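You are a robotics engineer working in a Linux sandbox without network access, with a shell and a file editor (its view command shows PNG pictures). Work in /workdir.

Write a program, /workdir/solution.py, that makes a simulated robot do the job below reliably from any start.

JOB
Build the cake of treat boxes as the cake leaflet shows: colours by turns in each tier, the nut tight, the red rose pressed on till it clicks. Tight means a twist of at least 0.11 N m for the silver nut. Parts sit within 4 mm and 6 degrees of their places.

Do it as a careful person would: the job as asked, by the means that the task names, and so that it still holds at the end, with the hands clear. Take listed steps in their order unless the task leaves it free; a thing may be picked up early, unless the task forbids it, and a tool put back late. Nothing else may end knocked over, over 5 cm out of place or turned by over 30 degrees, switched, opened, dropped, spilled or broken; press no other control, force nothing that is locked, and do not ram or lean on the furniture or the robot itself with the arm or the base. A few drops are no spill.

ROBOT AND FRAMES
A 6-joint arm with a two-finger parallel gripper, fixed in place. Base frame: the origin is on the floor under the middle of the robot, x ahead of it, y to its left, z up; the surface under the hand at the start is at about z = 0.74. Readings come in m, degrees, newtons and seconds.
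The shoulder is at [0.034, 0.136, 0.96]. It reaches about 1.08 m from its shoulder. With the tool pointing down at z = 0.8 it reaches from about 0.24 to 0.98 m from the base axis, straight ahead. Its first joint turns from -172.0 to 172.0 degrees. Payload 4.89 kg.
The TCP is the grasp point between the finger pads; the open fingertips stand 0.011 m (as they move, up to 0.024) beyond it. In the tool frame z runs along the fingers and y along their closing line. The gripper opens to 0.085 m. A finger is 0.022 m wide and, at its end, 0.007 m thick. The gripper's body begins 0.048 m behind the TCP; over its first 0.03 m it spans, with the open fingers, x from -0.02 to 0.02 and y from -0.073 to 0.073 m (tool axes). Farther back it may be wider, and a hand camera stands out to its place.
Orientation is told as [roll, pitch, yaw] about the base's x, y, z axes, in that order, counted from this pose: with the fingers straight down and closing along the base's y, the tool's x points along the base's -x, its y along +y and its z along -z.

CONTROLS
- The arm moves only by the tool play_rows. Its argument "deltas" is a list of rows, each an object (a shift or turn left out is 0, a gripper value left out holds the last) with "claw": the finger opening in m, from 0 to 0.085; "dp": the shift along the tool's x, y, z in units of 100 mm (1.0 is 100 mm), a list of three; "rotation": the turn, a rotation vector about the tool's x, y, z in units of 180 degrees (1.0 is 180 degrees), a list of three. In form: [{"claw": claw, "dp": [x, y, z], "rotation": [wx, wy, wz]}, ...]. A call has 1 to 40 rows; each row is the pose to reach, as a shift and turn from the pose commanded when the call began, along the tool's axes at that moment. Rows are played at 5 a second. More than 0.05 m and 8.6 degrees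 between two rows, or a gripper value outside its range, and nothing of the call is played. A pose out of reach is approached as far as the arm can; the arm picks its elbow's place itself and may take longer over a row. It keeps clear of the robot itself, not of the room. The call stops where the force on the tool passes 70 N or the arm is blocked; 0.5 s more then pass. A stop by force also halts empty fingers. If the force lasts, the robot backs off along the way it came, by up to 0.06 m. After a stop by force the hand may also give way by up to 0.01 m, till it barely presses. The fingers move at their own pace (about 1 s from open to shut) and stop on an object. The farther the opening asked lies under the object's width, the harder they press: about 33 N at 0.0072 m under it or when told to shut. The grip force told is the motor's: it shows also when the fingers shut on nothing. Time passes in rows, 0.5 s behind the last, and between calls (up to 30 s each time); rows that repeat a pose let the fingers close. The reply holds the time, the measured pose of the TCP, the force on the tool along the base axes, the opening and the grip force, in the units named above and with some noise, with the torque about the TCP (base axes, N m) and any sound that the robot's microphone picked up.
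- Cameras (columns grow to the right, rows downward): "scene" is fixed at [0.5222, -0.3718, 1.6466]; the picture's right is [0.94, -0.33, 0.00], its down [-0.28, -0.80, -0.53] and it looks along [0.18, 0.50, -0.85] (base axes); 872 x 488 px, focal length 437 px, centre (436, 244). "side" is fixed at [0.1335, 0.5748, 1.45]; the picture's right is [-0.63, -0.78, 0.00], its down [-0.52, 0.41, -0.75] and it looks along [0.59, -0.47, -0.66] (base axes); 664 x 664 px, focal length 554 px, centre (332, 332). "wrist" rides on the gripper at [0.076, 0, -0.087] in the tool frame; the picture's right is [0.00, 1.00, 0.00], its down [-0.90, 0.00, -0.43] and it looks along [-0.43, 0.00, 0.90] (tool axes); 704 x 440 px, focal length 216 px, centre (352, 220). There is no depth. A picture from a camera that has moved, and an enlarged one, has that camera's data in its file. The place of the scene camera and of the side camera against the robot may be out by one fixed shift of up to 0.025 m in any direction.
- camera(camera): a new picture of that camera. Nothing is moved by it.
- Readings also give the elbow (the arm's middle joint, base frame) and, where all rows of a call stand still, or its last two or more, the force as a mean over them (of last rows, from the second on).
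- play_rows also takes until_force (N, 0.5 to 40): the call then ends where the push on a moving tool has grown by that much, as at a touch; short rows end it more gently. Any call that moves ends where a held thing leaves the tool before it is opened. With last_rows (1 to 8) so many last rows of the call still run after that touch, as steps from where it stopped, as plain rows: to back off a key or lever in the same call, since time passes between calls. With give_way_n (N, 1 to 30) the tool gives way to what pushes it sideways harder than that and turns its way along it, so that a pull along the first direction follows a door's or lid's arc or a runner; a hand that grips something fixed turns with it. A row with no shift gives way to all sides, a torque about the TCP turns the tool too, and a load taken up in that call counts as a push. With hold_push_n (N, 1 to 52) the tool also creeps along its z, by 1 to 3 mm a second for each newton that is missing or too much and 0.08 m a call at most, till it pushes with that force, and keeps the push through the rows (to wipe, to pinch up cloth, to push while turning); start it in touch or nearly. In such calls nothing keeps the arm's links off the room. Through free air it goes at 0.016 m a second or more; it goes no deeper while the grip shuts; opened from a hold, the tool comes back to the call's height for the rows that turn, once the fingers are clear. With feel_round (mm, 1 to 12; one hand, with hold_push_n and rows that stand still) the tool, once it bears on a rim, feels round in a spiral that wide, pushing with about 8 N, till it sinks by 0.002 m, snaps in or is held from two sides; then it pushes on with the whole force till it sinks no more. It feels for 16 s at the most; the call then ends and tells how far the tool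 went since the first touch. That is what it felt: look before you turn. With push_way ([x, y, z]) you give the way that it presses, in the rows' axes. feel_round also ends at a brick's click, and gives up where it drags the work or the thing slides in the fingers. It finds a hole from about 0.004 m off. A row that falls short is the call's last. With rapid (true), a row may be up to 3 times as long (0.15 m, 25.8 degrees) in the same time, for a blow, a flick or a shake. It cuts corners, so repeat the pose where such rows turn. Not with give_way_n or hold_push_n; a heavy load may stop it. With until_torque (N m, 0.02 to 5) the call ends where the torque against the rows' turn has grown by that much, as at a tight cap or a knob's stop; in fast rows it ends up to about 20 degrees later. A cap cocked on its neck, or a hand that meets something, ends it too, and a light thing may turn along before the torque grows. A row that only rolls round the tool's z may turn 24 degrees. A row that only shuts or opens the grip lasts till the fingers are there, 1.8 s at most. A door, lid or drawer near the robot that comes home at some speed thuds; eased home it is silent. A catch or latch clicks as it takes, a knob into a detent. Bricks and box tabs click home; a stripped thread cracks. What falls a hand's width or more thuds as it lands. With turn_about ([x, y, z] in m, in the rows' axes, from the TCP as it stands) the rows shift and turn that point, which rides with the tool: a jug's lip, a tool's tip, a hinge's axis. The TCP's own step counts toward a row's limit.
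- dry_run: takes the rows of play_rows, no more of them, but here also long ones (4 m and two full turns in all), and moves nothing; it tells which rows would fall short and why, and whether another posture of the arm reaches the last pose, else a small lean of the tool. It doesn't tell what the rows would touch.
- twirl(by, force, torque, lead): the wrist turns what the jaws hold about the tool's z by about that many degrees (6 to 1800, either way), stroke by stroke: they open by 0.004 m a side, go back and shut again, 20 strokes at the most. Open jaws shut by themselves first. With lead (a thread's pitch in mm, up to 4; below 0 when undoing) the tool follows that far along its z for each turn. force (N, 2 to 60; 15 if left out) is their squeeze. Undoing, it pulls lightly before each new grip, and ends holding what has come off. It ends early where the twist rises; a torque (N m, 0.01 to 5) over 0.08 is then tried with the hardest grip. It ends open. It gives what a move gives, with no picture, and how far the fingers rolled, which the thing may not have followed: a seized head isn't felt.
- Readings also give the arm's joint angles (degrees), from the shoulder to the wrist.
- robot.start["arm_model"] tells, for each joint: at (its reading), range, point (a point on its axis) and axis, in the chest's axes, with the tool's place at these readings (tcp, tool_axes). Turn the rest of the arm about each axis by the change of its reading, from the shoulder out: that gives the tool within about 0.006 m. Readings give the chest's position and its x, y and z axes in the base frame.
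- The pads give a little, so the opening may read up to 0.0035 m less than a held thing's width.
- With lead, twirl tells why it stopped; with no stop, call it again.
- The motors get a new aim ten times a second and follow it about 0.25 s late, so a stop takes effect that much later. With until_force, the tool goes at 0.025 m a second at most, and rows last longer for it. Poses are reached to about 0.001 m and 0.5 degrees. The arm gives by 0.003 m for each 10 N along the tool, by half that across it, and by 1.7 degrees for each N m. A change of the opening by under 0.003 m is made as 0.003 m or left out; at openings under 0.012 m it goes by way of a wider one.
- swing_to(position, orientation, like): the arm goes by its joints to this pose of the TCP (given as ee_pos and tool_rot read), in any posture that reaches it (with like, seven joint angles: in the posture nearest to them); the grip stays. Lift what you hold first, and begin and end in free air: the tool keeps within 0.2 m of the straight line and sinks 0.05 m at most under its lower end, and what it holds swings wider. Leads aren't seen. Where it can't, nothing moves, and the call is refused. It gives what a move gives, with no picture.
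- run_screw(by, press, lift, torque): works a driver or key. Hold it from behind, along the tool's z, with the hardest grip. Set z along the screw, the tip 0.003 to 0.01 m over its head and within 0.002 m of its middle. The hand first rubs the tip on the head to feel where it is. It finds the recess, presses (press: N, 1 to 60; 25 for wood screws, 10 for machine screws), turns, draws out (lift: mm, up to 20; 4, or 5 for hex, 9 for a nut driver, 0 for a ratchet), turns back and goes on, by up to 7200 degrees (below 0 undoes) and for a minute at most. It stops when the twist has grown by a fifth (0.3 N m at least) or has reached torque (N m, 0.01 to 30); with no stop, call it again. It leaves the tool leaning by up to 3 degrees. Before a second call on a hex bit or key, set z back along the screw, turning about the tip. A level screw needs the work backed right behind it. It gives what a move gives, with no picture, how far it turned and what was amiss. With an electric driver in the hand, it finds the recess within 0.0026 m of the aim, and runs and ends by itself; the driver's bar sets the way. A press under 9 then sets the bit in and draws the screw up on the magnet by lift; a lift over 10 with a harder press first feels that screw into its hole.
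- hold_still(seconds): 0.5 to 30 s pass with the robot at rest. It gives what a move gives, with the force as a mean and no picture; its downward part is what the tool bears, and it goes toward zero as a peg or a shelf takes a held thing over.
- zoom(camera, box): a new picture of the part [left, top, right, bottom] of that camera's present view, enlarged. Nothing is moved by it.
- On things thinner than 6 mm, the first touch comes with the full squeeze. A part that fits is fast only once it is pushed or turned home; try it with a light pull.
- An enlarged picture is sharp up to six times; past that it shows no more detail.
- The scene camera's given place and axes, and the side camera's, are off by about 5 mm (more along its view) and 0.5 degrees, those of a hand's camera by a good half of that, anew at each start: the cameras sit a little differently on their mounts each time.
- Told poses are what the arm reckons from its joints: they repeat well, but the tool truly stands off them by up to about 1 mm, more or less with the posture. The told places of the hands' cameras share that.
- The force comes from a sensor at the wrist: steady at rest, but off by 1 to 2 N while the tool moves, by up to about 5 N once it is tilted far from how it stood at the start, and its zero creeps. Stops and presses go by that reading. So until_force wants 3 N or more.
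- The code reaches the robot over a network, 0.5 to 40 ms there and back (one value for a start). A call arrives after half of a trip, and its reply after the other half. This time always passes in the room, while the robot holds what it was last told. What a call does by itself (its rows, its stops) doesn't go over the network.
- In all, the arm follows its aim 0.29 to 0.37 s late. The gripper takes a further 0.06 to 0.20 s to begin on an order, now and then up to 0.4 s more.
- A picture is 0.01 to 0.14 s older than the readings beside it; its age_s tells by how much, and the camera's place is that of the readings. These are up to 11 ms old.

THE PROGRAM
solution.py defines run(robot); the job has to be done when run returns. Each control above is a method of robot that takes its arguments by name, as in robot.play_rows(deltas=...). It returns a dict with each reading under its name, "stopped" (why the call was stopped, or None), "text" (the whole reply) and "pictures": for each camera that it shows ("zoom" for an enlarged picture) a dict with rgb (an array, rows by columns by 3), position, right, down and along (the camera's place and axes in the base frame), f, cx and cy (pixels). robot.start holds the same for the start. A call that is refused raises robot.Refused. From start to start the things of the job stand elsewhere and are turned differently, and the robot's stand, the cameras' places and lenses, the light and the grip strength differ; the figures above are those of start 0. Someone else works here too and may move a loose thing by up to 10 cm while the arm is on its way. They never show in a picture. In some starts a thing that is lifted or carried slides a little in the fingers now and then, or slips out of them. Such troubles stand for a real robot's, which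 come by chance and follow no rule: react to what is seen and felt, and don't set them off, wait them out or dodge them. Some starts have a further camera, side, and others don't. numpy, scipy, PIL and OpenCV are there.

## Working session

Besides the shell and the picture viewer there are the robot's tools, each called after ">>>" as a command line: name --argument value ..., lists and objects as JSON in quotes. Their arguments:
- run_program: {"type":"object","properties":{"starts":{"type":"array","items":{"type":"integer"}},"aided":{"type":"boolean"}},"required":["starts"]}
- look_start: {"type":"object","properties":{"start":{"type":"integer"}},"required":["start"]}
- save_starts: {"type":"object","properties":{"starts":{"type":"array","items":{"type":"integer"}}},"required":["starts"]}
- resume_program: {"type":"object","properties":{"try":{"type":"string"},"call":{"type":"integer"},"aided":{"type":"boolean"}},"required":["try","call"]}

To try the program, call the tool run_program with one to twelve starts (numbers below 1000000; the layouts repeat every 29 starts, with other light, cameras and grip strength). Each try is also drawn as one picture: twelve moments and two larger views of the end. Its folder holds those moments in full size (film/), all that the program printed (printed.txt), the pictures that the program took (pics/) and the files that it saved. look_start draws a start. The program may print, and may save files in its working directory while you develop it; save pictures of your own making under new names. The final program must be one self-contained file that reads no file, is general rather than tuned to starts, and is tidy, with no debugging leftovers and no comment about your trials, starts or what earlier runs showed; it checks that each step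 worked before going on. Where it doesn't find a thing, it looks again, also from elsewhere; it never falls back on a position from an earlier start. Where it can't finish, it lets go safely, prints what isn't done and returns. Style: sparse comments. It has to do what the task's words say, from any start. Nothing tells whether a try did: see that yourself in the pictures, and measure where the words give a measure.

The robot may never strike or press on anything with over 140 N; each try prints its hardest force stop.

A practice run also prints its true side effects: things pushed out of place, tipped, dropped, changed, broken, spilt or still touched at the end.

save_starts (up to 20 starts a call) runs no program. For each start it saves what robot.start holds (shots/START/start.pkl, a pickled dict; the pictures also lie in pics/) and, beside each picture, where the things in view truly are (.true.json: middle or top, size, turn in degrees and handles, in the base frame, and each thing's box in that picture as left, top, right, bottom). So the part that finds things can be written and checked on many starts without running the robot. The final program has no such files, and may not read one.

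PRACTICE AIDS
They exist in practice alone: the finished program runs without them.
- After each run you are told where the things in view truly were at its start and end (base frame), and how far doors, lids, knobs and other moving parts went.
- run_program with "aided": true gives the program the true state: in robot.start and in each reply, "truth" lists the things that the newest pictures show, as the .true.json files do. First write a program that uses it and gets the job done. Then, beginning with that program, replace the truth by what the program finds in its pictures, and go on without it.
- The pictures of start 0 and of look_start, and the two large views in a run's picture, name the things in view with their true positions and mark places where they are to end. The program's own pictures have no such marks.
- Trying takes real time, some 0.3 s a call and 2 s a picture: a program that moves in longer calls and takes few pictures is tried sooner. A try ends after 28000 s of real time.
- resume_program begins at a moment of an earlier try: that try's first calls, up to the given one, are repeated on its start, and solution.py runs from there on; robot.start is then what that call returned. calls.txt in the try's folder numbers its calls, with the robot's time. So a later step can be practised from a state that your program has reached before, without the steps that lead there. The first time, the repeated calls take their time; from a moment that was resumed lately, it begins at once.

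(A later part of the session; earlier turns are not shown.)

>>> run_program --starts '[45,46,47,48,58,59,60,61]'

```text
start 45: the program ran to its end; ended at 2189 s after 656 calls; force stops 0; side effects: none; picture: runs/019_start45/film.png
truly, at the start (base frame, m): cake column middle [0.544, 0.142, 0.771], turned -90.0 degrees; small cake plate middle [0.784, -0.146, 0.775], turned 7.0 degrees; large blue wedge box middle [0.824, 0.25, 0.777], turned 168.0 degrees; large pink wedge box middle [0.674, 0.241, 0.777], turned 171.0 degrees; large blue wedge box middle [0.527, 0.218, 0.777], turned -30.0 degrees; large pink wedge box middle [0.778, 0.334, 0.777], turned 176.0 degrees; large blue wedge box middle [0.674, 0.336, 0.777], turned -170.0 degrees; large pink wedge box middle [0.57, 0.335, 0.777], turned -173.0 degrees; large blue wedge box middle [0.789, 0.435, 0.777], turned -11.0 degrees; large pink wedge box middle [0.59, 0.42, 0.777], turned 5.0 degrees; small green wedge box middle [0.581, -0.075, 0.772], turned -27.0 degrees; small cream wedge box middle [0.608, -0.172, 0.772], turned 160.0 degrees; small green wedge box middle [0.666, -0.268, 0.772], turned -168.0 degrees; small cream wedge box middle [0.487, -0.019, 0.772], turned 51.0 degrees; small green wedge box middle [0.508, -0.119, 0.772], turned 77.0 degrees; small cream wedge box middle [0.555, -0.26, 0.772], turned -173.0 degrees
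truly, at the end (base frame, m): cake column middle [0.696, 0.081, 0.797], turned -36.0 degrees; small cake plate middle [0.697, 0.081, 0.844], turned -1.0 degrees; large blue wedge box middle [0.697, 0.126, 0.803], turned 90.0 degrees; large pink wedge box middle [0.729, 0.113, 0.803], turned 45.0 degrees; large blue wedge box middle [0.651, 0.081, 0.803], turned 180.0 degrees; large pink wedge box middle [0.664, 0.048, 0.803], turned -135.0 degrees; large blue wedge box middle [0.696, 0.035, 0.803], turned -90.0 degrees; large pink wedge box middle [0.664, 0.112, 0.803], turned 135.0 degrees; large blue wedge box middle [0.743, 0.081, 0.803], turned 1.0 degrees; large pink wedge box middle [0.729, 0.048, 0.803], turned -45.0 degrees; small green wedge box middle [0.727, 0.084, 0.844], turned 7.0 degrees; small cream wedge box middle [0.665, 0.077, 0.844], turned -173.0 degrees; small green wedge box middle [0.684, 0.054, 0.844], turned -113.0 degrees; small cream wedge box middle [0.709, 0.108, 0.844], turned 67.0 degrees; small green wedge box middle [0.678, 0.104, 0.844], turned 127.0 degrees; small cream wedge box middle [0.714, 0.056, 0.844], turned -53.0 degrees

start 46: the program ran to its end; ended at 1108 s after 487 calls; force stops 0; side effects: none; picture: runs/019_start46/film.png
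truly, at the start (base frame, m): cake column middle [0.494, 0.403, 0.771], turned 153.0 degrees; small cake plate middle [0.785, -0.082, 0.775], turned -176.0 degrees; large blue wedge box middle [0.798, 0.278, 0.777], turned 33.0 degrees; large pink wedge box middle [0.674, 0.291, 0.777], turned 171.0 degrees; large blue wedge box middle [0.541, 0.282, 0.777], turned 153.0 degrees; large pink wedge box middle [0.778, 0.384, 0.777], turned 176.0 degrees; large blue wedge box middle [0.674, 0.386, 0.777], turned -170.0 degrees; large pink wedge box middle [0.57, 0.385, 0.777], turned -173.0 degrees; large blue wedge box middle [0.783, 0.491, 0.777], turned -31.0 degrees; large pink wedge box middle [0.674, 0.477, 0.777], turned -177.0 degrees; small green wedge box middle [0.646, -0.03, 0.772], turned 120.0 degrees; small cream wedge box middle [0.677, -0.109, 0.772], turned 21.0 degrees; small green wedge box middle [0.675, -0.223, 0.772], turned -49.0 degrees; small cream wedge box middle [0.555, -0.035, 0.772], turned 176.0 degrees; small green wedge box middle [0.475, -0.084, 0.769], turned -112.0 degrees; small cream wedge box middle [0.517, -0.195, 0.772], turned -56.0 degrees
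truly, at the end (base frame, m): cake column middle [0.697, 0.13, 0.797], turned 122.0 degrees; small cake plate middle [0.697, 0.13, 0.844], turned -159.0 degrees; large blue wedge box middle [0.696, 0.176, 0.803], turned 90.0 degrees; large pink wedge box middle [0.729, 0.164, 0.803], turned 46.0 degrees; large blue wedge box middle [0.651, 0.13, 0.803], turned 180.0 degrees; large pink wedge box middle [0.665, 0.098, 0.803], turned -135.0 degrees; large blue wedge box middle [0.697, 0.085, 0.803], turned -90.0 degrees; large pink wedge box middle [0.664, 0.163, 0.803], turned 135.0 degrees; large blue wedge box middle [0.743, 0.13, 0.803], turned 1.0 degrees; large pink wedge box middle [0.73, 0.098, 0.803], turned -45.0 degrees; small green wedge box middle [0.723, 0.147, 0.844], turned 31.0 degrees; small cream wedge box middle [0.67, 0.115, 0.844], turned -150.0 degrees; small green wedge box middle [0.669, 0.146, 0.844], turned 150.0 degrees; small cream wedge box middle [0.695, 0.162, 0.844], turned 91.0 degrees; small green wedge box middle [0.698, 0.1, 0.844], turned -90.0 degrees; small cream wedge box middle [0.724, 0.116, 0.844], turned -31.0 degrees

start 47: the program ran to its end; ended at 1557 s after 639 calls; force stops 0; side effects: none; picture: runs/019_start47/film.png
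truly, at the start (base frame, m): cake column middle [0.495, 0.151, 0.771], turned 74.0 degrees; small cake plate middle [0.79, -0.201, 0.775], turned 71.0 degrees; large blue wedge box middle [0.778, 0.243, 0.777], turned -173.0 degrees; large pink wedge box middle [0.674, 0.241, 0.777], turned 171.0 degrees; large blue wedge box middle [0.546, 0.253, 0.777], turned -23.0 degrees; large pink wedge box middle [0.778, 0.333, 0.777], turned 176.0 degrees; large blue wedge box middle [0.674, 0.335, 0.777], turned -170.0 degrees; large pink wedge box middle [0.555, 0.377, 0.777], turned -128.0 degrees; large blue wedge box middle [0.778, 0.425, 0.777], turned 171.0 degrees; large pink wedge box middle [0.681, 0.424, 0.777], turned -95.0 degrees; small green wedge box middle [0.64, -0.085, 0.772], turned -173.0 degrees; small cream wedge box middle [0.64, -0.174, 0.772], turned 171.0 degrees; small green wedge box middle [0.64, -0.261, 0.772], turned -177.0 degrees; small cream wedge box middle [0.518, -0.07, 0.772], turned -4.0 degrees; small green wedge box middle [0.513, -0.174, 0.772], turned -58.0 degrees; small cream wedge box middle [0.497, -0.258, 0.772], turned -126.0 degrees
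truly, at the end (base frame, m): cake column middle [0.697, 0.081, 0.797], turned 69.0 degrees; small cake plate middle [0.697, 0.08, 0.844], turned 97.0 degrees; large blue wedge box middle [0.697, 0.126, 0.803], turned 90.0 degrees; large pink wedge box middle [0.729, 0.112, 0.803], turned 45.0 degrees; large blue wedge box middle [0.651, 0.08, 0.803], turned -180.0 degrees; large pink wedge box middle [0.666, 0.113, 0.803], turned 135.0 degrees; large blue wedge box middle [0.696, 0.034, 0.803], turned -91.0 degrees; large pink wedge box middle [0.664, 0.048, 0.803], turned -135.0 degrees; large blue wedge box middle [0.743, 0.08, 0.803], turned 0.0 degrees; large pink wedge box middle [0.729, 0.048, 0.803], turned -45.0 degrees; small green wedge box middle [0.724, 0.095, 0.844], turned 31.0 degrees; small cream wedge box middle [0.671, 0.064, 0.844], turned -150.0 degrees; small green wedge box middle [0.697, 0.049, 0.844], turned -90.0 degrees; small cream wedge box middle [0.697, 0.111, 0.844], turned 92.0 degrees; small green wedge box middle [0.67, 0.095, 0.844], turned 150.0 degrees; small cream wedge box middle [0.469, -0.302, 0.764], turned 8.0 degrees

start 48: the program ran to its end; ended at 1079 s after 471 calls; force stops 0; side effects: none; picture: runs/019_start48/film.png
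truly, at the start (base frame, m): cake column middle [0.49, 0.231, 0.771], turned 172.0 degrees; small cake plate middle [0.722, -0.137, 0.775], turned 101.0 degrees; large blue wedge box middle [0.728, 0.293, 0.777], turned -173.0 degrees; large pink wedge box middle [0.624, 0.291, 0.777], turned 171.0 degrees; large blue wedge box middle [0.458, 0.332, 0.777], turned -34.0 degrees; large pink wedge box middle [0.728, 0.384, 0.777], turned 176.0 degrees; large blue wedge box middle [0.624, 0.386, 0.777], turned -170.0 degrees; large pink wedge box middle [0.471, 0.447, 0.777], turned -145.0 degrees; large blue wedge box middle [0.775, 0.479, 0.777], turned -133.0 degrees; large pink wedge box middle [0.624, 0.477, 0.777], turned -177.0 degrees; small green wedge box middle [0.639, -0.007, 0.772], turned 157.0 degrees; small cream wedge box middle [0.59, -0.123, 0.772], turned 171.0 degrees; small green wedge box middle [0.613, -0.215, 0.772], turned -168.0 degrees; small cream wedge box middle [0.541, -0.035, 0.772], turned 51.0 degrees; small green wedge box middle [0.448, -0.104, 0.772], turned 113.0 degrees; small cream wedge box middle [0.466, -0.191, 0.772], turned -133.0 degrees
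truly, at the end (base frame, m): cake column middle [0.647, 0.13, 0.797], turned 149.0 degrees; small cake plate middle [0.647, 0.13, 0.844], turned 126.0 degrees; large blue wedge box middle [0.647, 0.176, 0.803], turned 90.0 degrees; large pink wedge box middle [0.679, 0.162, 0.803], turned 45.0 degrees; large blue wedge box middle [0.601, 0.131, 0.803], turned 180.0 degrees; large pink wedge box middle [0.614, 0.163, 0.803], turned 134.0 degrees; large blue wedge box middle [0.646, 0.084, 0.803], turned -91.0 degrees; large pink wedge box middle [0.614, 0.097, 0.803], turned -135.0 degrees; large blue wedge box middle [0.692, 0.13, 0.803], turned 1.0 degrees; large pink wedge box middle [0.678, 0.098, 0.803], turned -45.0 degrees; small green wedge box middle [0.674, 0.145, 0.844], turned 30.0 degrees; small cream wedge box middle [0.62, 0.114, 0.844], turned -150.0 degrees; small green wedge box middle [0.648, 0.098, 0.844], turned -91.0 degrees; small cream wedge box middle [0.647, 0.16, 0.844], turned 90.0 degrees; small green wedge box middle [0.621, 0.145, 0.844], turned 150.0 degrees; small cream wedge box middle [0.674, 0.114, 0.844], turned -30.0 degrees

start 58: the program ran to its end; ended at 1084 s after 483 calls; force stops 0; side effects: none; picture: runs/019_start58/film.png
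truly, at the start (base frame, m): cake column middle [0.586, 0.489, 0.771], turned 150.0 degrees; small cake plate middle [0.832, -0.075, 0.775], turned -81.0 degrees; large blue wedge box middle [0.828, 0.293, 0.777], turned -173.0 degrees; large pink wedge box middle [0.724, 0.291, 0.777], turned 171.0 degrees; large blue wedge box middle [0.62, 0.292, 0.777], turned -177.0 degrees; large pink wedge box middle [0.828, 0.383, 0.777], turned 176.0 degrees; large blue wedge box middle [0.724, 0.385, 0.777], turned -170.0 degrees; large pink wedge box middle [0.577, 0.396, 0.777], turned 31.0 degrees; large blue wedge box middle [0.828, 0.475, 0.777], turned 171.0 degrees; large pink wedge box middle [0.724, 0.476, 0.777], turned -177.0 degrees; small green wedge box middle [0.69, -0.035, 0.772], turned -173.0 degrees; small cream wedge box middle [0.671, -0.106, 0.772], turned 163.0 degrees; small green wedge box middle [0.721, -0.211, 0.772], turned 83.0 degrees; small cream wedge box middle [0.583, -0.039, 0.772], turned 118.0 degrees; small green wedge box middle [0.543, -0.157, 0.772], turned 63.0 degrees; small cream wedge box middle [0.647, -0.226, 0.772], turned -61.0 degrees
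truly, at the end (base frame, m): cake column middle [0.748, 0.13, 0.797], turned 104.0 degrees; small cake plate middle [0.747, 0.13, 0.844], turned -74.0 degrees; large blue wedge box middle [0.747, 0.176, 0.803], turned 90.0 degrees; large pink wedge box middle [0.78, 0.163, 0.803], turned 45.0 degrees; large blue wedge box middle [0.701, 0.131, 0.803], turned -180.0 degrees; large pink wedge box middle [0.714, 0.164, 0.803], turned 135.0 degrees; large blue wedge box middle [0.747, 0.085, 0.803], turned -90.0 degrees; large pink wedge box middle [0.715, 0.099, 0.803], turned -135.0 degrees; large blue wedge box middle [0.793, 0.13, 0.803], turned -1.0 degrees; large pink wedge box middle [0.78, 0.098, 0.803], turned -45.0 degrees; small green wedge box middle [0.774, 0.145, 0.844], turned 30.0 degrees; small cream wedge box middle [0.721, 0.114, 0.844], turned -151.0 degrees; small green wedge box middle [0.747, 0.1, 0.844], turned -91.0 degrees; small cream wedge box middle [0.747, 0.161, 0.844], turned 90.0 degrees; small green wedge box middle [0.721, 0.145, 0.844], turned 150.0 degrees; small cream wedge box middle [0.774, 0.115, 0.844], turned -30.0 degrees

start 59: the program ran to its end; ended at 1166 s after 495 calls; force stops 0; side effects: none; picture: runs/019_start59/film.png
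truly, at the start (base frame, m): cake column middle [0.544, 0.173, 0.771], turned -144.0 degrees; small cake plate middle [0.838, -0.211, 0.775], turned -159.0 degrees; large blue wedge box middle [0.828, 0.143, 0.777], turned -173.0 degrees; large pink wedge box middle [0.724, 0.141, 0.777], turned 171.0 degrees; large blue wedge box middle [0.62, 0.142, 0.777], turned -177.0 degrees; large pink wedge box middle [0.828, 0.233, 0.777], turned 176.0 degrees; large blue wedge box middle [0.724, 0.235, 0.777], turned -170.0 degrees; large pink wedge box middle [0.62, 0.235, 0.777], turned -173.0 degrees; large blue wedge box middle [0.765, 0.347, 0.777], turned -126.0 degrees; large pink wedge box middle [0.661, 0.336, 0.777], turned 59.0 degrees; small green wedge box middle [0.69, -0.185, 0.772], turned -173.0 degrees; small cream wedge box middle [0.69, -0.274, 0.772], turned 171.0 degrees; small green wedge box middle [0.766, -0.366, 0.772], turned 147.0 degrees; small cream wedge box middle [0.561, -0.197, 0.772], turned -67.0 degrees; small green wedge box middle [0.582, -0.277, 0.772], turned -45.0 degrees; small cream wedge box middle [0.605, -0.361, 0.772], turned -173.0 degrees
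truly, at the end (base frame, m): cake column middle [0.747, -0.02, 0.797], turned -158.0 degrees; small cake plate middle [0.747, -0.02, 0.844], turned -145.0 degrees; large blue wedge box middle [0.747, 0.026, 0.803], turned 90.0 degrees; large pink wedge box middle [0.78, 0.012, 0.803], turned 45.0 degrees; large blue wedge box middle [0.7, -0.02, 0.803], turned 179.0 degrees; large pink wedge box middle [0.714, -0.053, 0.803], turned -135.0 degrees; large blue wedge box middle [0.747, -0.067, 0.803], turned -90.0 degrees; large pink wedge box middle [0.714, 0.013, 0.803], turned 135.0 degrees; large blue wedge box middle [0.793, -0.02, 0.803], turned 0.0 degrees; large pink wedge box middle [0.78, -0.053, 0.803], turned -45.0 degrees; small green wedge box middle [0.774, -0.005, 0.844], turned 30.0 degrees; small cream wedge box middle [0.72, -0.036, 0.844], turned -150.0 degrees; small green wedge box middle [0.747, -0.051, 0.844], turned -90.0 degrees; small cream wedge box middle [0.748, 0.011, 0.844], turned 90.0 degrees; small green wedge box middle [0.72, -0.004, 0.844], turned 150.0 degrees; small cream wedge box middle [0.773, -0.035, 0.844], turned -31.0 degrees

start 60: the program ran to its end; ended at 1174 s after 499 calls; force stops 0; side effects: none; picture: runs/019_start60/film.png
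truly, at the start (base frame, m): cake column middle [0.465, 0.115, 0.771], turned -9.0 degrees; small cake plate middle [0.763, -0.225, 0.775], turned 80.0 degrees; large blue wedge box middle [0.728, 0.193, 0.777], turned -173.0 degrees; large pink wedge box middle [0.624, 0.191, 0.777], turned 171.0 degrees; large blue wedge box middle [0.454, 0.185, 0.777], turned 37.0 degrees; large pink wedge box middle [0.728, 0.284, 0.777], turned 176.0 degrees; large blue wedge box middle [0.624, 0.286, 0.777], turned -170.0 degrees; large pink wedge box middle [0.468, 0.29, 0.777], turned 70.0 degrees; large blue wedge box middle [0.769, 0.379, 0.777], turned 109.0 degrees; large pink wedge box middle [0.538, 0.385, 0.777], turned -5.0 degrees; small green wedge box middle [0.634, -0.108, 0.772], turned -71.0 degrees; small cream wedge box middle [0.59, -0.223, 0.772], turned 171.0 degrees; small green wedge box middle [0.629, -0.323, 0.772], turned -89.0 degrees; small cream wedge box middle [0.454, -0.13, 0.772], turned -111.0 degrees; small green wedge box middle [0.505, -0.222, 0.772], turned -170.0 degrees; small cream wedge box middle [0.506, -0.322, 0.772], turned -145.0 degrees
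truly, at the end (base frame, m): cake column middle [0.646, 0.03, 0.797], turned 1.0 degrees; small cake plate middle [0.646, 0.03, 0.844], turned 99.0 degrees; large blue wedge box middle [0.646, 0.076, 0.803], turned 90.0 degrees; large pink wedge box middle [0.679, 0.063, 0.803], turned 45.0 degrees; large blue wedge box middle [0.6, 0.03, 0.803], turned 180.0 degrees; large pink wedge box middle [0.614, 0.063, 0.803], turned 134.0 degrees; large blue wedge box middle [0.646, -0.016, 0.803], turned -91.0 degrees; large pink wedge box middle [0.614, -0.002, 0.803], turned -135.0 degrees; large blue wedge box middle [0.693, 0.03, 0.803], turned 0.0 degrees; large pink wedge box middle [0.679, -0.002, 0.803], turned -45.0 degrees; small green wedge box middle [0.674, 0.045, 0.844], turned 29.0 degrees; small cream wedge box middle [0.619, 0.015, 0.844], turned -150.0 degrees; small green wedge box middle [0.647, -0.002, 0.844], turned -91.0 degrees; small cream wedge box middle [0.646, 0.061, 0.844], turned 90.0 degrees; small green wedge box middle [0.619, 0.046, 0.844], turned 150.0 degrees; small cream wedge box middle [0.674, 0.014, 0.844], turned -32.0 degrees

start 61: the program ran to its end; ended at 1109 s after 488 calls; force stops 0; side effects: none; picture: runs/019_start61/film.png
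truly, at the start (base frame, m): cake column middle [0.457, 0.164, 0.771], turned 131.0 degrees; small cake plate middle [0.717, -0.112, 0.775], turned 60.0 degrees; large blue wedge box middle [0.728, 0.243, 0.777], turned -173.0 degrees; large pink wedge box middle [0.624, 0.241, 0.777], turned 171.0 degrees; large blue wedge box middle [0.52, 0.242, 0.777], turned -177.0 degrees; large pink wedge box middle [0.786, 0.334, 0.777], turned 90.0 degrees; large blue wedge box middle [0.624, 0.335, 0.777], turned -170.0 degrees; large pink wedge box middle [0.468, 0.367, 0.777], turned -59.0 degrees; large blue wedge box middle [0.765, 0.43, 0.777], turned 163.0 degrees; large pink wedge box middle [0.624, 0.426, 0.777], turned -177.0 degrees; small green wedge box middle [0.578, -0.093, 0.772], turned -114.0 degrees; small cream wedge box middle [0.59, -0.174, 0.772], turned 171.0 degrees; small green wedge box middle [0.608, -0.269, 0.772], turned 26.0 degrees; small cream wedge box middle [0.46, -0.08, 0.772], turned -93.0 degrees; small green wedge box middle [0.491, -0.168, 0.772], turned 123.0 degrees; small cream wedge box middle [0.517, -0.266, 0.772], turned -51.0 degrees
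truly, at the end (base frame, m): cake column middle [0.647, 0.08, 0.797], turned 68.0 degrees; small cake plate middle [0.648, 0.079, 0.844], turned 82.0 degrees; large blue wedge box middle [0.602, 0.08, 0.803], turned 180.0 degrees; large pink wedge box middle [0.68, 0.112, 0.803], turned 45.0 degrees; large blue wedge box middle [0.648, 0.125, 0.803], turned 90.0 degrees; large pink wedge box middle [0.614, 0.048, 0.803], turned -135.0 degrees; large blue wedge box middle [0.647, 0.033, 0.803], turned -91.0 degrees; large pink wedge box middle [0.615, 0.113, 0.803], turned 134.0 degrees; large blue wedge box middle [0.693, 0.079, 0.803], turned 0.0 degrees; large pink wedge box middle [0.679, 0.047, 0.803], turned -46.0 degrees; small green wedge box middle [0.674, 0.094, 0.844], turned 29.0 degrees; small cream wedge box middle [0.647, 0.11, 0.844], turned 89.0 degrees; small green wedge box middle [0.647, 0.049, 0.844], turned -91.0 degrees; small cream wedge box middle [0.621, 0.064, 0.844], turned -151.0 degrees; small green wedge box middle [0.621, 0.095, 0.844], turned 150.0 degrees; small cream wedge box middle [0.674, 0.064, 0.844], turned -31.0 degrees
```

```bash
cd /workdir && python3 dev/sum.py 019 190 | grep -v "stroke True\|pressed 20 snap\| nut <\|dropped on purpose"
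```

```text
== 019_start45
[31 76s] DROP 1 <column [543.4 142.8 819. ] yaw 71 tilt 0 s 1.00> stand [695.91  79.9  749.01]
[39 91s] check 0 <column [696.  79. 775.] yaw 1 tilt 0 s 0.19> misfit 0.9
[47 111s] hunt 0 [<column [543.5 141.9 748.7] yaw -1 tilt 0 s 0.95>] [<column [543.4 122.4 758. ] yaw 90 tilt 90 s 0.29>]
[181 346s] DROP 3 <large pink box [638.2 411.6 848.8] yaw 3 tilt 0 s 1.00> stand [695.91  79.9  749.01]
[197 381s] hunt 0 [<large pink box [625.1 428.4 748.8] yaw 8 tilt 0 s 0.90>] []
[293 564s] check 90 <small cream box [697.3 120.5 821. ] yaw 89 tilt 0 s 0.86> misfit 2.7
[375 698s] DROP 1 <silver nut [556.4  17.9 819.8] yaw -69 tilt 0 s 1.00> stand [695.91  79.9  749.01]
[383 714s] check 0 <silver nut [696.3  80.3 874. ] yaw -0 tilt 0 s 0.18> misfit 0.6
[391 734s] hunt 0 [<silver nut [564.3 -14.3 747.4] yaw 0 tilt 1 s 0.81>] []
[412 775s] check 0 <silver nut [696.   80.  873.1] yaw -0 tilt 0 s 0.35> misfit 0.7
[419 940s] STOPPED twirl the grip shut on nothing [0.6977, 0.0804, 0.905] 0.0058
[419 940s] twirl the grip shut on nothing [697.03  80.17 904.51]
[421 943s] stroke False 0.0058 0.13301899959451305
[425 959s] stroke False 0.0058 0.0330188830571383
[429 974s] stroke False 0.0058 0.16697915473465008
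[433 990s] stroke False 0.0058 0.06697909647885342
[437 1006s] stroke False 0.0058 0.2669792129837548
[441 1022s] stroke False 0.0058 0.13302304050539307
[445 1038s] stroke False 0.0058 0.06697695949461993
[449 1054s] stroke False 0.0058 0.13302304050539307
[453 1071s] stroke False 0.0058 0.06697482251160779
[457 1087s] stroke False 0.0058 0.06697268552661097
Trying again: the nut does not get tight.
[477 1123s] stock missing [] odd [<red rose [ 491.7 -211.4  746.5] yaw -0 tilt 9 s 0.91>] 
[482 1257s] STOPPED twirl the grip shut on nothing [0.6977, 0.0803, 0.9047] 0.0058
[482 1257s] twirl the grip shut on nothing [697.07  80.02 904.16]
[484 1260s] stroke False 0.0058 0.02373429015083871
[488 1276s] stroke False 0.0058 0.22373408533310446
[492 1292s] stroke False 0.0058 0.3236303289380874
[496 1308s] stroke False 0.0058 0.023586503637404072
[500 1324s] stroke False 0.0058 0.023586503637404072
[504 1340s] stroke False 0.0058 0.023586503637404072
[508 1356s] stroke False 0.0058 0.0235943199715984
[512 1372s] stroke False 0.0058 0.12357087101407128
[516 1388s] stroke False 0.0058 0.07642912898591626
[520 1404s] stroke False 0.0058 0.27642912898592925
[524 1421s] stroke False 0.0058 0.023578687322191292
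Trying again: the nut does not get tight.
[544 1456s] stock missing [] odd [] 
[551 1654s] STOPPED twirl the grip shut on nothing [0.6966, 0.0804, 0.9048] 0.0058
[551 1654s] twirl the grip shut on nothing [696.    80.12 904.2 ]
[553 1657s] stroke False 0.0058 0.0711779606179365
[557 1673s] stroke False 0.0058 0.07113573482490115
[561 1690s] stroke False 0.0058 0.1710935090907889
[565 1705s] stroke False 0.0058 0.07108620894011738
[569 1721s] stroke False 0.0058 0.1710861352534783
[573 1737s] stroke False 0.0058 0.07107890878371464
[577 1753s] stroke False 0.0058 0.1710787614103918
[581 1769s] stroke False 0.0058 0.2710786140819784
[585 1785s] stroke False 0.0058 0.07107890878371464
[589 1801s] stroke False 0.0058 0.02892817026265776
Trying again: the nut does not get tight.
[609 1836s] stock missing [] odd [] 
[616 2035s] STOPPED twirl the grip shut on nothing [0.697, 0.0806, 0.9049] 0.0058
[616 2035s] twirl the grip shut on nothing [696.4   80.32 904.35]
[618 2037s] stroke False 0.0058 0.045985505178821724
[622 2054s] stroke False 0.0058 0.1459855768502998
[626 2070s] stroke False 0.0058 0.14599204491161524
[630 2086s] stroke False 0.0058 0.04599204491159601
[634 2102s] stroke False 0.0058 0.05400795508839777
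[638 2118s] stroke False 0.0058 0.15400127207735387
[642 2134s] stroke False 0.0058 0.04599858463971396
[646 2151s] stroke False 0.0058 0.053994732323772256
[650 2168s] stroke False 0.0058 0.054128217812943046
[654 2184s] stroke False 0.0058 0.24601123403334316
Trying again: the nut does not get tight.
Not done: tightening the nut, the rose.
[656 2190s] end, cpu 62
rests [24.8, 67.3, 121.3]
== 019_start46
[31 78s] DROP 2 <column [515.5 374.7 828.7] yaw 174 tilt 0 s 1.00> stand [697.25 131.39 749.42]
[39 95s] check 0 <column [697.  131.5 775.4] yaw -0 tilt 0 s 0.17> misfit 0.3
[47 115s] hunt 0 [<column [494.2 404.2 749.7] yaw -2 tilt 0 s 0.89>] [<column [494.4 384.6 757.5] yaw 93 tilt 86 s 0.25>, <column [573.6 362.5 758.4] yaw 29 tilt 90 s 0.22>]
[196 367s] DROP 2 <large blue box [800.  479.  849.4] yaw -31 tilt 0 s 1.00> stand [697.25 131.39 749.42]
[205 387s] check 45 <large pink box [745.2 181.3 775.3] yaw 46 tilt 0 s 0.92> misfit 2.3
[211 404s] hunt 0 [<large blue box [812.9 468.8 749.5] yaw -22 tilt 0 s 0.91>] []
[233 451s] check 45 <large pink box [744.9 181.1 775.4] yaw 46 tilt 0 s 0.93> misfit 2.1
[280 541s] DROP 3 <small cream box [535.1  41.6 828.4] yaw 163 tilt 0 s 1.00> stand [697.25 131.39 749.42]
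[296 577s] hunt 0 [<small cream box [541.7 -30.8 749.3] yaw 174 tilt 0 s 0.82>] []
[353 676s] spot True 0.72 [<small green box [477.7 -90.3 747.3] yaw -113 tilt 17 s 0.81>
[360 694s] DROP 3 <small green box [522.1 -84.2 832.8] yaw -110 tilt 15 s 1.00> stand [697.25 131.39 749.42]
[376 732s] hunt 0 [<small green box [ 462.7 -119.2  752.2] yaw -119 tilt 90 s 0.83>] []
[380 749s] spot True 0.85 [<small green box [ 462.8 -119.5  752. ] yaw -119 tilt 90 s 0.85>
[384 764s] gripped False 0.0149 [1.1 1.2 0.4] lean 45
[386 766s] set aside <small green box [ 538.2 -115.6  749.5] yaw 150 tilt 0 s 1.00>
[431 846s] check 30 <small green box [730.7 153.  820.8] yaw 31 tilt 0 s 0.93> misfit 2.1
[431 846s] check 90 <small cream box [695.8 171.6 820.9] yaw 91 tilt 0 s 0.79> misfit 2.0
The cake is built.
[487 1108s] end, cpu 81
rests [25.5, 67.6, 124.4, 136.3]
== 019_start47
[31 78s] DROP 1 <column [494.9 151.9 819.1] yaw -167 tilt 0 s 1.00> stand [696.49  80.61 748.98]
[39 95s] check 0 <column [696.9  81.8 775.1] yaw 1 tilt 0 s 0.19> misfit 1.3
[47 115s] hunt 0 [<column [495.2 152.  748.7] yaw -2 tilt 0 s 0.91>] [<column [496.3 129.1 758.1] yaw 91 tilt 90 s 0.24>]
[213 420s] check 270 <large blue box [694.6  12.6 774.4] yaw -91 tilt 0 s 0.80> misfit 2.1
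[222 437s] DROP 1 <small plate [ 789.7 -198.9  874.1] yaw 135 tilt 0 s 1.00> stand [696.49  80.61 748.98]
[238 474s] hunt 0 [<small plate [ 788.7 -199.8  748.7] yaw 0 tilt 0 s 0.81>] []
[268 533s] DROP 3 <small green box [672.7 -75.  825.3] yaw 172 tilt 0 s 1.00> stand [696.49  80.61 748.98]
[284 570s] hunt 0 [<small green box [619.9 -83.7 748.9] yaw -168 tilt 0 s 0.92>] [<small green box [625.7  -8.7 761.8] yaw 46 tilt 90 s 0.22>]
[318 631s] check 90 <small cream box [696.8 120.6 820.6] yaw 91 tilt 0 s 0.85> misfit 2.0
[379 730s] DROP 3 <small cream box [ 557.5 -254.7  824.6] yaw -117 tilt 0 s 1.00> stand [696.49  80.61 748.98]
[395 769s] hunt 0 [<small cream box [ 478.7 -279.8  759.2] yaw -86 tilt 101 s 0.68>] [<small cream box [ 459.6 -247.9  788.7] yaw 167 tilt 158 s 0.20>]
[399 788s] spot True 0.81 [<small cream box [ 478.4 -279.9  757.9] yaw -86 tilt 101 s 0.81>
[399 788s] no grasp <small cream box [ 478.4 -279.9  759.6] yaw -86 tilt 101 s 0.81>
[403 802s] spot True 0.75 [<small cream box [ 478.3 -279.6  759.2] yaw -86 tilt 101 s 0.80>
[403 802s] no grasp <small cream box [ 478.3 -279.6  759.6] yaw -86 tilt 101 s 0.75>
[407 815s] spot True 0.82 [<small cream box [ 478.5 -279.8  757.9] yaw -86 tilt 100 s 0.82>
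[407 815s] no grasp <small cream box [ 478.5 -279.8  759.6] yaw -86 tilt 100 s 0.82>
[411 828s] spot True 0.81 [<small cream box [ 478.5 -279.7  757.9] yaw -86 tilt 100 s 0.81>
[411 828s] no grasp <small cream box [ 478.5 -279.7  759.6] yaw -86 tilt 100 s 0.81>
[415 841s] spot True 0.78 [<small cream box [ 478.3 -280.   758. ] yaw -86 tilt 100 s 0.78>
[415 841s] no grasp <small cream box [ 478.3 -280.   759.6] yaw -86 tilt 100 s 0.78>
Trying again: no small cream box could be found and picked up.
[434 880s] stock missing [] odd [<small cream box [ 476.3 -279.4  795.8] yaw -23 tilt 155 s 0.52>] 
[436 914s] spot False 0.41 [<small cream box [ 473.6 -279.4  775.7] yaw 136 tilt 95 s 0.41>
[438 918s] spot True 0.38 [<small cream box [ 471.3 -299.3  789.7] yaw -65 tilt 163 s 0.40>
[440 926s] spot False 0.47 [<small cream box [ 477.7 -281.8  770. ] yaw 14 tilt 97 s 0.47>
[442 929s] spot False 0.52 [<small cream box [ 473.8 -281.   774.8] yaw 138 tilt 100 s 0.52>
[444 934s] spot True 0.37 [<small cream box [ 472.2 -282.3  763. ] yaw -87 tilt 90 s 0.38>
[446 943s] spot False 0.39 [<small cream box [683.9 113.6 866.2] yaw -93 tilt 77 s 0.39>
[448 948s] spot True 0.35 [<small cream box [685.9 136.4 885.6] yaw -140 tilt 180 s 0.35>
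[450 962s] spot False 0.18 [<small cream box [685.3 136.2 885.6] yaw 102 tilt 180 s 0.18>

[454 969s] spot False 0.19 [<small cream box [518.3 494.8 789.8] yaw -24 tilt 165 s 0.19>
[456 974s] spot True 0.33 [<small cream box [505.8 505.8 791.2] yaw -140 tilt 157 s 0.33>
[458 980s] spot False 0.30 [<small cream box [506.1 506.2 791.2] yaw -146 tilt 157 s 0.30>
[460 982s] spot False 0.34 [<small cream box [505.8 506.6 791.2] yaw -144 tilt 157 s 0.34>
[462 987s] spot True 0.40 [<small cream box [511.  498.9 791.5] yaw -4 tilt 180 s 0.40>
[464 993s] spot False 0.22 [<small cream box [739.1 493.3 786. ] yaw 25 tilt 152 s 0.22>
[466 997s] spot True 0.36 [<small cream box [750.7 492.1 777.1] yaw 11 tilt 175 s 0.36>
[468 1004s] spot False 0.16 [<small cream box [751.1 490.1 777.1] yaw 10 tilt 175 s 0.16>
[470 1006s] spot False 0.23 [<small cream box [751.5 495.7 773. ] yaw -155 tilt 174 s 0.23>
[472 1011s] spot True 0.36 [<small cream box [741.4 498.5 785. ] yaw -132 tilt 172 s 0.36>
Trying again: no small cream box could be found and picked up.
[492 1051s] stock missing [] odd [<small cream box [ 472.7 -291.7  787.1] yaw 118 tilt 158 s 0.51>] 
[494 1084s] spot False 0.43 [<small cream box [ 474.8 -282.5  761.8] yaw -99 tilt 90 s 0.43>
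[496 1089s] spot True 0.35 [<small cream box [ 475.5 -277.5  778.4] yaw -74 tilt 113 s 0.38>
[498 1098s] spot False 0.48 [<small cream box [ 475.1 -282.9  761.8] yaw -99 tilt 90 s 0.48>
[500 1101s] spot False 0.46 [<small cream box [ 478.1 -281.1  762.6] yaw -101 tilt 98 s 0.46>
[502 1106s] spot True 0.40 [<small cream box [ 478.5 -281.   762.6] yaw -102 tilt 98 s 0.43>
[504 1115s] spot False 0.07 [<small cream box [489.6  20.2 826.6] yaw 100 tilt 165 s 0.07>
[506 1117s] spot False 0.13 [<small cream box [487.2  14.7 823.3] yaw 78 tilt 161 s 0.13>
[508 1120s] spot False 0.07 [<small cream box [486.6  20.7 823.8] yaw 115 tilt 166 s 0.07>
[510 1124s] spot False 0.11 [<small cream box [477.7 455.1 788.6] yaw -15 tilt 158 s 0.11>
[512 1126s] spot False 0.10 [<small cream box [478.4 455.5 788.6] yaw -13 tilt 158 s 0.10>
[514 1129s] spot False 0.12 [<small cream box [478.8 455.2 788.6] yaw -14 tilt 157 s 0.12>
[516 1135s] spot False 0.53 [<small cream box [ 473.2 -279.8  766.9] yaw 143 tilt 100 s 0.53>
[518 1140s] spot True 0.83 [<small cream box [ 478.3 -279.7  758.4] yaw -86 tilt 101 s 0.83>
[518 1140s] no grasp <small cream box [ 478.3 -279.7  759.6] yaw -86 tilt 101 s 0.83>
[522 1154s] spot True 0.81 [<small cream box [ 478.4 -279.9  757.9] yaw -86 tilt 100 s 0.81>
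[522 1154s] no grasp <small cream box [ 478.4 -279.9  759.6] yaw -86 tilt 100 s 0.81>
Trying again: no small cream box could be found and picked up.
[541 1194s] stock missing [] odd [<small cream box [455.5 368.7 788.6] yaw 119 tilt 158 s 0.52>] 
[543 1229s] spot False 0.43 [<small cream box [454.4 369.  788.6] yaw 120 tilt 158 s 0.43>
[545 1234s] spot True 0.29 [<small cream box [454.4 369.  788.6] yaw 121 tilt 158 s 0.37>
[547 1240s] spot False 0.43 [<small cream box [455.1 367.8 788.6] yaw 121 tilt 158 s 0.43>
[549 1242s] spot False 0.46 [<small cream box [454.1 367.4 788.6] yaw 121 tilt 158 s 0.46>
[551 1247s] spot True 0.40 [<small cream box [467.9 351.6 791.2] yaw 114 tilt 140 s 0.40>
[553 1254s] spot False 0.47 [<small cream box [ 473.4 -281.5  761.8] yaw -101 tilt 90 s 0.47>
[555 1259s] spot True 0.31 [<small cream box [ 473.4 -281.4  761.8] yaw -102 tilt 90 s 0.40>
[557 1268s] spot False 0.49 [<small cream box [ 473.7 -281.9  766.7] yaw 138 tilt 93 s 0.49>
[559 1270s] spot False 0.49 [<small cream box [ 460.5 -314.6  749. ] yaw -164 tilt 0 s 0.49>
[561 1276s] spot True 0.39 [<small cream box [ 475.9 -281.2  760.8] yaw -85 tilt 95 s 0.43>
[563 1284s] spot False 0.40 [<small cream box [712.1  57.5 896.1] yaw -124 tilt 159 s 0.40>
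[565 1289s] spot True 0.28 [<small cream box [709.5  58.2 876.8] yaw -17 tilt 113 s 0.29>
[567 1306s] spot False 0.49 [<small cream box [713.9  58.8 900.4] yaw -159 tilt 164 s 0.49>
[569 1309s] spot False 0.51 [<small cream box [714.1  58.2 900.4] yaw -159 tilt 164 s 0.51>
[571 1314s] spot True 0.20 [<small cream box [713.7  65.3 891.3] yaw -179 tilt 113 s 0.28>
[573 1330s] spot False 0.48 [<small cream box [720.2  59.9 863.1] yaw -114 tilt 150 s 0.48>
[575 1335s] spot True 0.39 [<small cream box [728.   60.4 855.7] yaw -71 tilt 162 s 0.53>
[581 1358s] spot True 0.30 [<small cream box [728.2  61.6 862.4] yaw 156 tilt 180 s 0.48>
Trying again: no small cream box could be found and picked up.
[600 1402s] stock missing [] odd [<red rose [560.1 132.2 749. ] yaw -1 tilt 4 s 0.75>, <small cream box [728.6  62.  865.7] yaw 75 tilt 179 s 0.67>] 
[604 1440s] spot True 0.33 [<small cream box [727.8  61.6 858.1] yaw 19 tilt 177 s 0.53>
[610 1462s] spot True 0.32 [<small cream box [727.5  61.8 857.9] yaw 19 tilt 177 s 0.53>
[612 1475s] spot False 0.39 [<small cream box [ 475.3 -282.2  768. ] yaw 19 tilt 90 s 0.39>
[614 1480s] spot True 0.40 [<small cream box [ 470.  -286.2  791. ] yaw 61 tilt 135 s 0.40>
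[616 1489s] spot False 0.43 [<small cream box [ 477.  -283.2  773.7] yaw 130 tilt 92 s 0.43>
[618 1492s] spot False 0.47 [<small cream box [ 474.9 -282.2  775.9] yaw 131 tilt 98 s 0.47>
[620 1497s] spot True 0.29 [<small cream box [ 472.6 -302.   796.4] yaw -61 tilt 157 s 0.37>
[622 1507s] spot False 0.13 [<small cream box [475.7 458.4 788.6] yaw -15 tilt 157 s 0.13>
[624 1510s] spot False 0.23 [<small cream box [475.  460.7 787.7] yaw 45 tilt 147 s 0.23>
[626 1512s] spot False 0.26 [<small cream box [475.5 462.7 787.7] yaw 59 tilt 150 s 0.26>
[628 1517s] spot True 0.24 [<small cream box [454.2 464.3 788.6] yaw 120 tilt 158 s 0.36>
[630 1525s] spot False 0.41 [<small cream box [ 464.2 -321.1  749. ] yaw 60 tilt 0 s 0.41>
[632 1530s] spot True 0.37 [<small cream box [ 468.1 -294.5  786.3] yaw -63 tilt 153 s 0.37>
[634 1539s] spot False 0.54 [<small cream box [ 477.4 -280.8  766.1] yaw -102 tilt 98 s 0.54>
[636 1542s] spot False 0.54 [<small cream box [ 473.3 -281.3  776.2] yaw 137 tilt 98 s 0.54>
[638 1546s] spot True 0.43 [<small cream box [ 476.9 -280.5  765.7] yaw -87 tilt 98 s 0.43>
Trying again: no small cream box could be found and picked up.
Not done: the small boxes, the nut, tightening the nut, the rose.
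[639 1556s] end, cpu 912
rests [25.0, 67.7]
== 019_start48
[31 79s] DROP 3 <column [510.8 199.1 834.7] yaw -176 tilt 0 s 1.00> stand [646.57 129.37 749.4 ]
[39 96s] check 0 <column [646.8 129.6 775.4] yaw 1 tilt 0 s 0.20> misfit 0.3
[47 116s] hunt 0 [<column [492.1 227.7 749. ] yaw -0 tilt 0 s 0.92>] []
[94 208s] inspect [4.21 4.74 0.35] [ 4.74 -4.39 -2.55] 0.9
[96 215s] inspect [-1.3  -1.19 -3.18] [ 0.33  0.21 -4.02] 0.88
[197 385s] DROP 3 <large blue box [757.1 444.5 849.6] yaw -126 tilt 0 s 1.00> stand [646.57 129.37 749.4 ]
[211 420s] hunt 0 [<large blue box [747.3 453.2 749.1] yaw -125 tilt 0 s 0.88>] []
[233 466s] check 360 <large blue box [713.5 130.  775.2] yaw 1 tilt 0 s 0.90> misfit 2.0
[263 528s] DROP 1 <small green box [630.9  -3.5 819.5] yaw 157 tilt 0 s 1.00> stand [646.57 129.37 749.4 ]
[279 564s] hunt 0 [<small green box [622.5  -0.  749.2] yaw 157 tilt 0 s 0.87>] []
[374 718s] inspect [ 0.22 -0.1   0.58] [-0.1  -0.91  5.83] 0.93
[436 1007s] DROP 2 <red rose [474.2  59.1 824.7] yaw -111 tilt 1 s 1.00> stand [646.57 129.37 749.4 ]
[452 1044s] hunt 0 [<red rose [452.   77.1 749.7] yaw -3 tilt 0 s 0.83>] []
The cake is built.
[471 1079s] end, cpu 66
rests [25.0, 67.5, 124.2, 136.0]
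== 019_start58
[88 187s] inspect [ 0.42  1.01 -0.26] [ 1.56 -1.    4.81] 0.91
[95 196s] check 135 <large pink box [696.2 178.6 774.7] yaw 135 tilt 0 s 0.77> misfit 2.2
[233 446s] DROP 1 <small cream box [579.2 -30.  818.7] yaw 117 tilt 0 s 1.00> stand [746.39 130.67 749.1 ]
[249 481s] hunt 0 [<small cream box [571.2 -18.4 749. ] yaw 116 tilt 0 s 0.82>] []
[266 512s] check 90 <small cream box [746.9 171.2 821. ] yaw 89 tilt 0 s 0.81> misfit 2.6
[275 529s] DROP 3 <small green box [573.  -98.7 828.6] yaw 77 tilt 0 s 1.00> stand [746.39 130.67 749.1 ]
[291 565s] hunt 0 [<small green box [ 547.1 -142.2  749.1] yaw 53 tilt 0 s 0.93>] []
[318 612s] inspect [ 0.05 -0.02  0.45] [-0.06 -0.75 -7.69] 0.91
[374 709s] DROP 3 <silver nut [619.7 130.5 836.6] yaw -89 tilt 0 s 1.00> stand [746.39 130.67 749.1 ]
[382 726s] check 0 <silver nut [746.5 130.4 873.9] yaw 0 tilt 0 s 0.20> misfit 0.3
[390 746s] hunt 0 [<silver nut [628.1 104.3 748.8] yaw 0 tilt 0 s 0.94>] [<silver nut [672.9 118.7 749. ] yaw 1 tilt 0 s 0.28>]
[440 1001s] DROP 3 <red rose [674.3   9.1 836. ] yaw -69 tilt 1 s 1.00> stand [746.39 130.67 749.1 ]
[456 1037s] hunt 0 [<red rose [620.   15.8 749.3] yaw -4 tilt 0 s 0.81>] []
[460 1045s] spot False 0.05 [<red rose [618.4  16.8 749.2] yaw 2 tilt 0 s 0.41>
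[462 1047s] spot False 0.01 [<red rose [618.5  15.8 749.1] yaw -3 tilt 0 s 0.01>
The cake is built.
[483 1084s] end, cpu 64
rests [25.1, 67.9, 124.4, 134.5]
== 019_start59
[52 128s] DROP 1 <large pink box [702.3 142.5 819. ] yaw 171 tilt 0 s 1.00> stand [746.54 -20.57 748.97]
[68 165s] hunt 0 [<large pink box [691.7 144.8 748.9] yaw 171 tilt 0 s 0.95>] []
[129 269s] DROP 1 <large blue box [598.3 140.5 818.8] yaw -177 tilt 0 s 1.00> stand [746.54 -20.57 748.97]
[145 308s] hunt 0 [<large blue box [591.5 135.2 748.9] yaw -178 tilt 0 s 0.96>] []
[284 576s] DROP 2 <small cream box [ 558.1 -183.3  821.4] yaw -74 tilt 0 s 1.00> stand [746.54 -20.57 748.97]
[301 617s] hunt 0 [<small cream box [ 566.9 -213.3  748.9] yaw -67 tilt 0 s 0.81>] []
[397 793s] spot True 0.87 [<silver nut [531.4 -39.3 743.4] yaw 176 tilt 41 s 0.87>
[401 803s] gripped False 0.0235 [ 0.4 -0.1 -0.4] lean 18
[403 805s] set aside <silver nut [567.5 -27.6 749. ] yaw 180 tilt 0 s 1.00>
[440 1043s] stroke False 0.0229 19.79702657622833
[460 1090s] DROP 1 <red rose [593.2 -86.1 819.7] yaw 176 tilt 1 s 1.00> stand [746.54 -20.57 748.97]
[476 1127s] hunt 0 [<red rose [592.6 -85.9 749.1] yaw -0 tilt 0 s 0.85>] []
The cake is built.
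[495 1166s] end, cpu 97
rests [25.4, 67.6, 124.1, 135.6]
== 019_start60
[31 80s] DROP 3 <column [495.8  92.3 835.6] yaw -15 tilt 0 s 1.00> stand [646.98  29.29 749.22]
[39 97s] check 0 <column [647.2  28.4 775.2] yaw -1 tilt 0 s 0.20> misfit 0.9
[47 117s] hunt 0 [<column [476.4 106.4 749.2] yaw -0 tilt 0 s 0.92>] []
[146 297s] SOUND thud
[146 297s] DROP 3 <large pink box [465.  282.1 849.2] yaw 78 tilt 0 s 1.00> stand [646.98  29.29 749.22]
[162 334s] hunt 0 [<large pink box [473.2 324.9 749.3] yaw 74 tilt 0 s 0.91>] []
[244 485s] DROP 1 <small plate [ 764.1 -225.4  873.9] yaw 2 tilt 0 s 1.00> stand [646.98  29.29 749.22]
[260 522s] hunt 0 [<small plate [ 763.  -225.7  748.8] yaw -0 tilt 0 s 0.74>] [<small plate [ 763.5 -217.6  783.8] yaw 135 tilt 45 s 0.23>, <small plate [ 768.9 -245.2  792.7] yaw -1 tilt 60
[343 691s] DROP 1 <small cream box [ 582.6 -223.2  818.7] yaw 171 tilt 0 s 1.00> stand [646.98  29.29 749.22]
[359 728s] hunt 0 [<small cream box [ 571.7 -221.1  749.1] yaw 177 tilt 0 s 0.77>] []
[419 846s] spot True 0.86 [<silver nut [432.3 -22.1 745.8] yaw 173 tilt 43 s 0.87>
[423 856s] gripped False 0.0231 [ 0.3 -0.5  0.7] lean 2
[425 858s] set aside <silver nut [468.  -77.7 749.2] yaw 150 tilt 0 s 1.00>
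The cake is built.
[499 1174s] end, cpu 112
rests [25.7, 67.8, 124.7, 136.4]
== 019_start61
[31 78s] DROP 3 <column [514.5 121.9 849. ] yaw 104 tilt 0 s 1.00> stand [646.05  79.46 749.26]
[39 95s] check 0 <column [646.3  79.6 775.2] yaw 1 tilt 0 s 0.21> misfit 0.3
[47 114s] spot False 0.69 [<red rose [450.2 115.  750.3] yaw -2 tilt 1 s 0.69>
[47 114s] hunt 0 [<column [467.3 152.8 749.1] yaw 2 tilt 0 s 0.90>] [<column [474.4 169.5 758.3] yaw -112 tilt 90 s 0.25>]
[77 177s] DROP 2 <large pink box [606.9 236.9 820.7] yaw 163 tilt 0 s 1.00> stand [646.05  79.46 749.26]
[93 213s] hunt 0 [<large pink box [586.6 244.8 749.2] yaw 170 tilt 0 s 0.96>] []
[103 234s] inspect [ 3.35 -0.42  0.91] [-0.42 -4.47 -0.31] 0.88
[115 252s] spot False 0.01 [<large blue box [705.3 239.2 749.2] yaw -173 tilt 0 s 0.32>
[152 311s] spot False 0.01 [<large blue box [705.7 239.3 749.2] yaw -174 tilt 0 s 0.01>
[285 549s] spot False 0.47 [<small cream box [ 580.6 -172.5  749.3] yaw 171 tilt 0 s 0.47>
[287 553s] spot True 0.66 [<small cream box [ 582.7 -173.9  747.3] yaw 171 tilt 4 s 0.66>
[289 564s] spot False 0.69 [<small cream box [ 581.3 -172.6  748.1] yaw 171 tilt 0 s 0.69>
[312 604s] inspect [0.29 0.1  0.57] [ 0.17 -0.95  4.66] 0.86
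[323 619s] spot False 0.50 [<small cream box [458.9 -88.9 749. ] yaw -93 tilt 0 s 0.63>
[359 676s] spot False 0.64 [<small cream box [ 521.5 -273.7  749.1] yaw -51 tilt 0 s 0.73>
[364 685s] DROP 3 <small cream box [ 578.6 -250.   826. ] yaw -49 tilt 0 s 1.00> stand [646.05  79.46 749.26]
[381 725s] hunt 0 [<small cream box [ 532.9 -277.3  749.1] yaw -60 tilt 0 s 0.69>] [<small cream box [ 551.7 -353.2  788.9] yaw -178 tilt 157 s 0.22>]
[385 744s] spot False 0.61 [<small cream box [ 533.  -277.7  748.7] yaw -60 tilt 0 s 0.61>
[453 1037s] DROP 1 <red rose [449.7 116.3 820. ] yaw 74 tilt 1 s 1.00> stand [646.05  79.46 749.26]
[469 1074s] hunt 0 [<red rose [453.9 109.9 749.6] yaw -1 tilt 0 s 0.87>] []
The cake is built.
[488 1109s] end, cpu 117
rests [25.2, 68.2, 124.5, 136.3]
```

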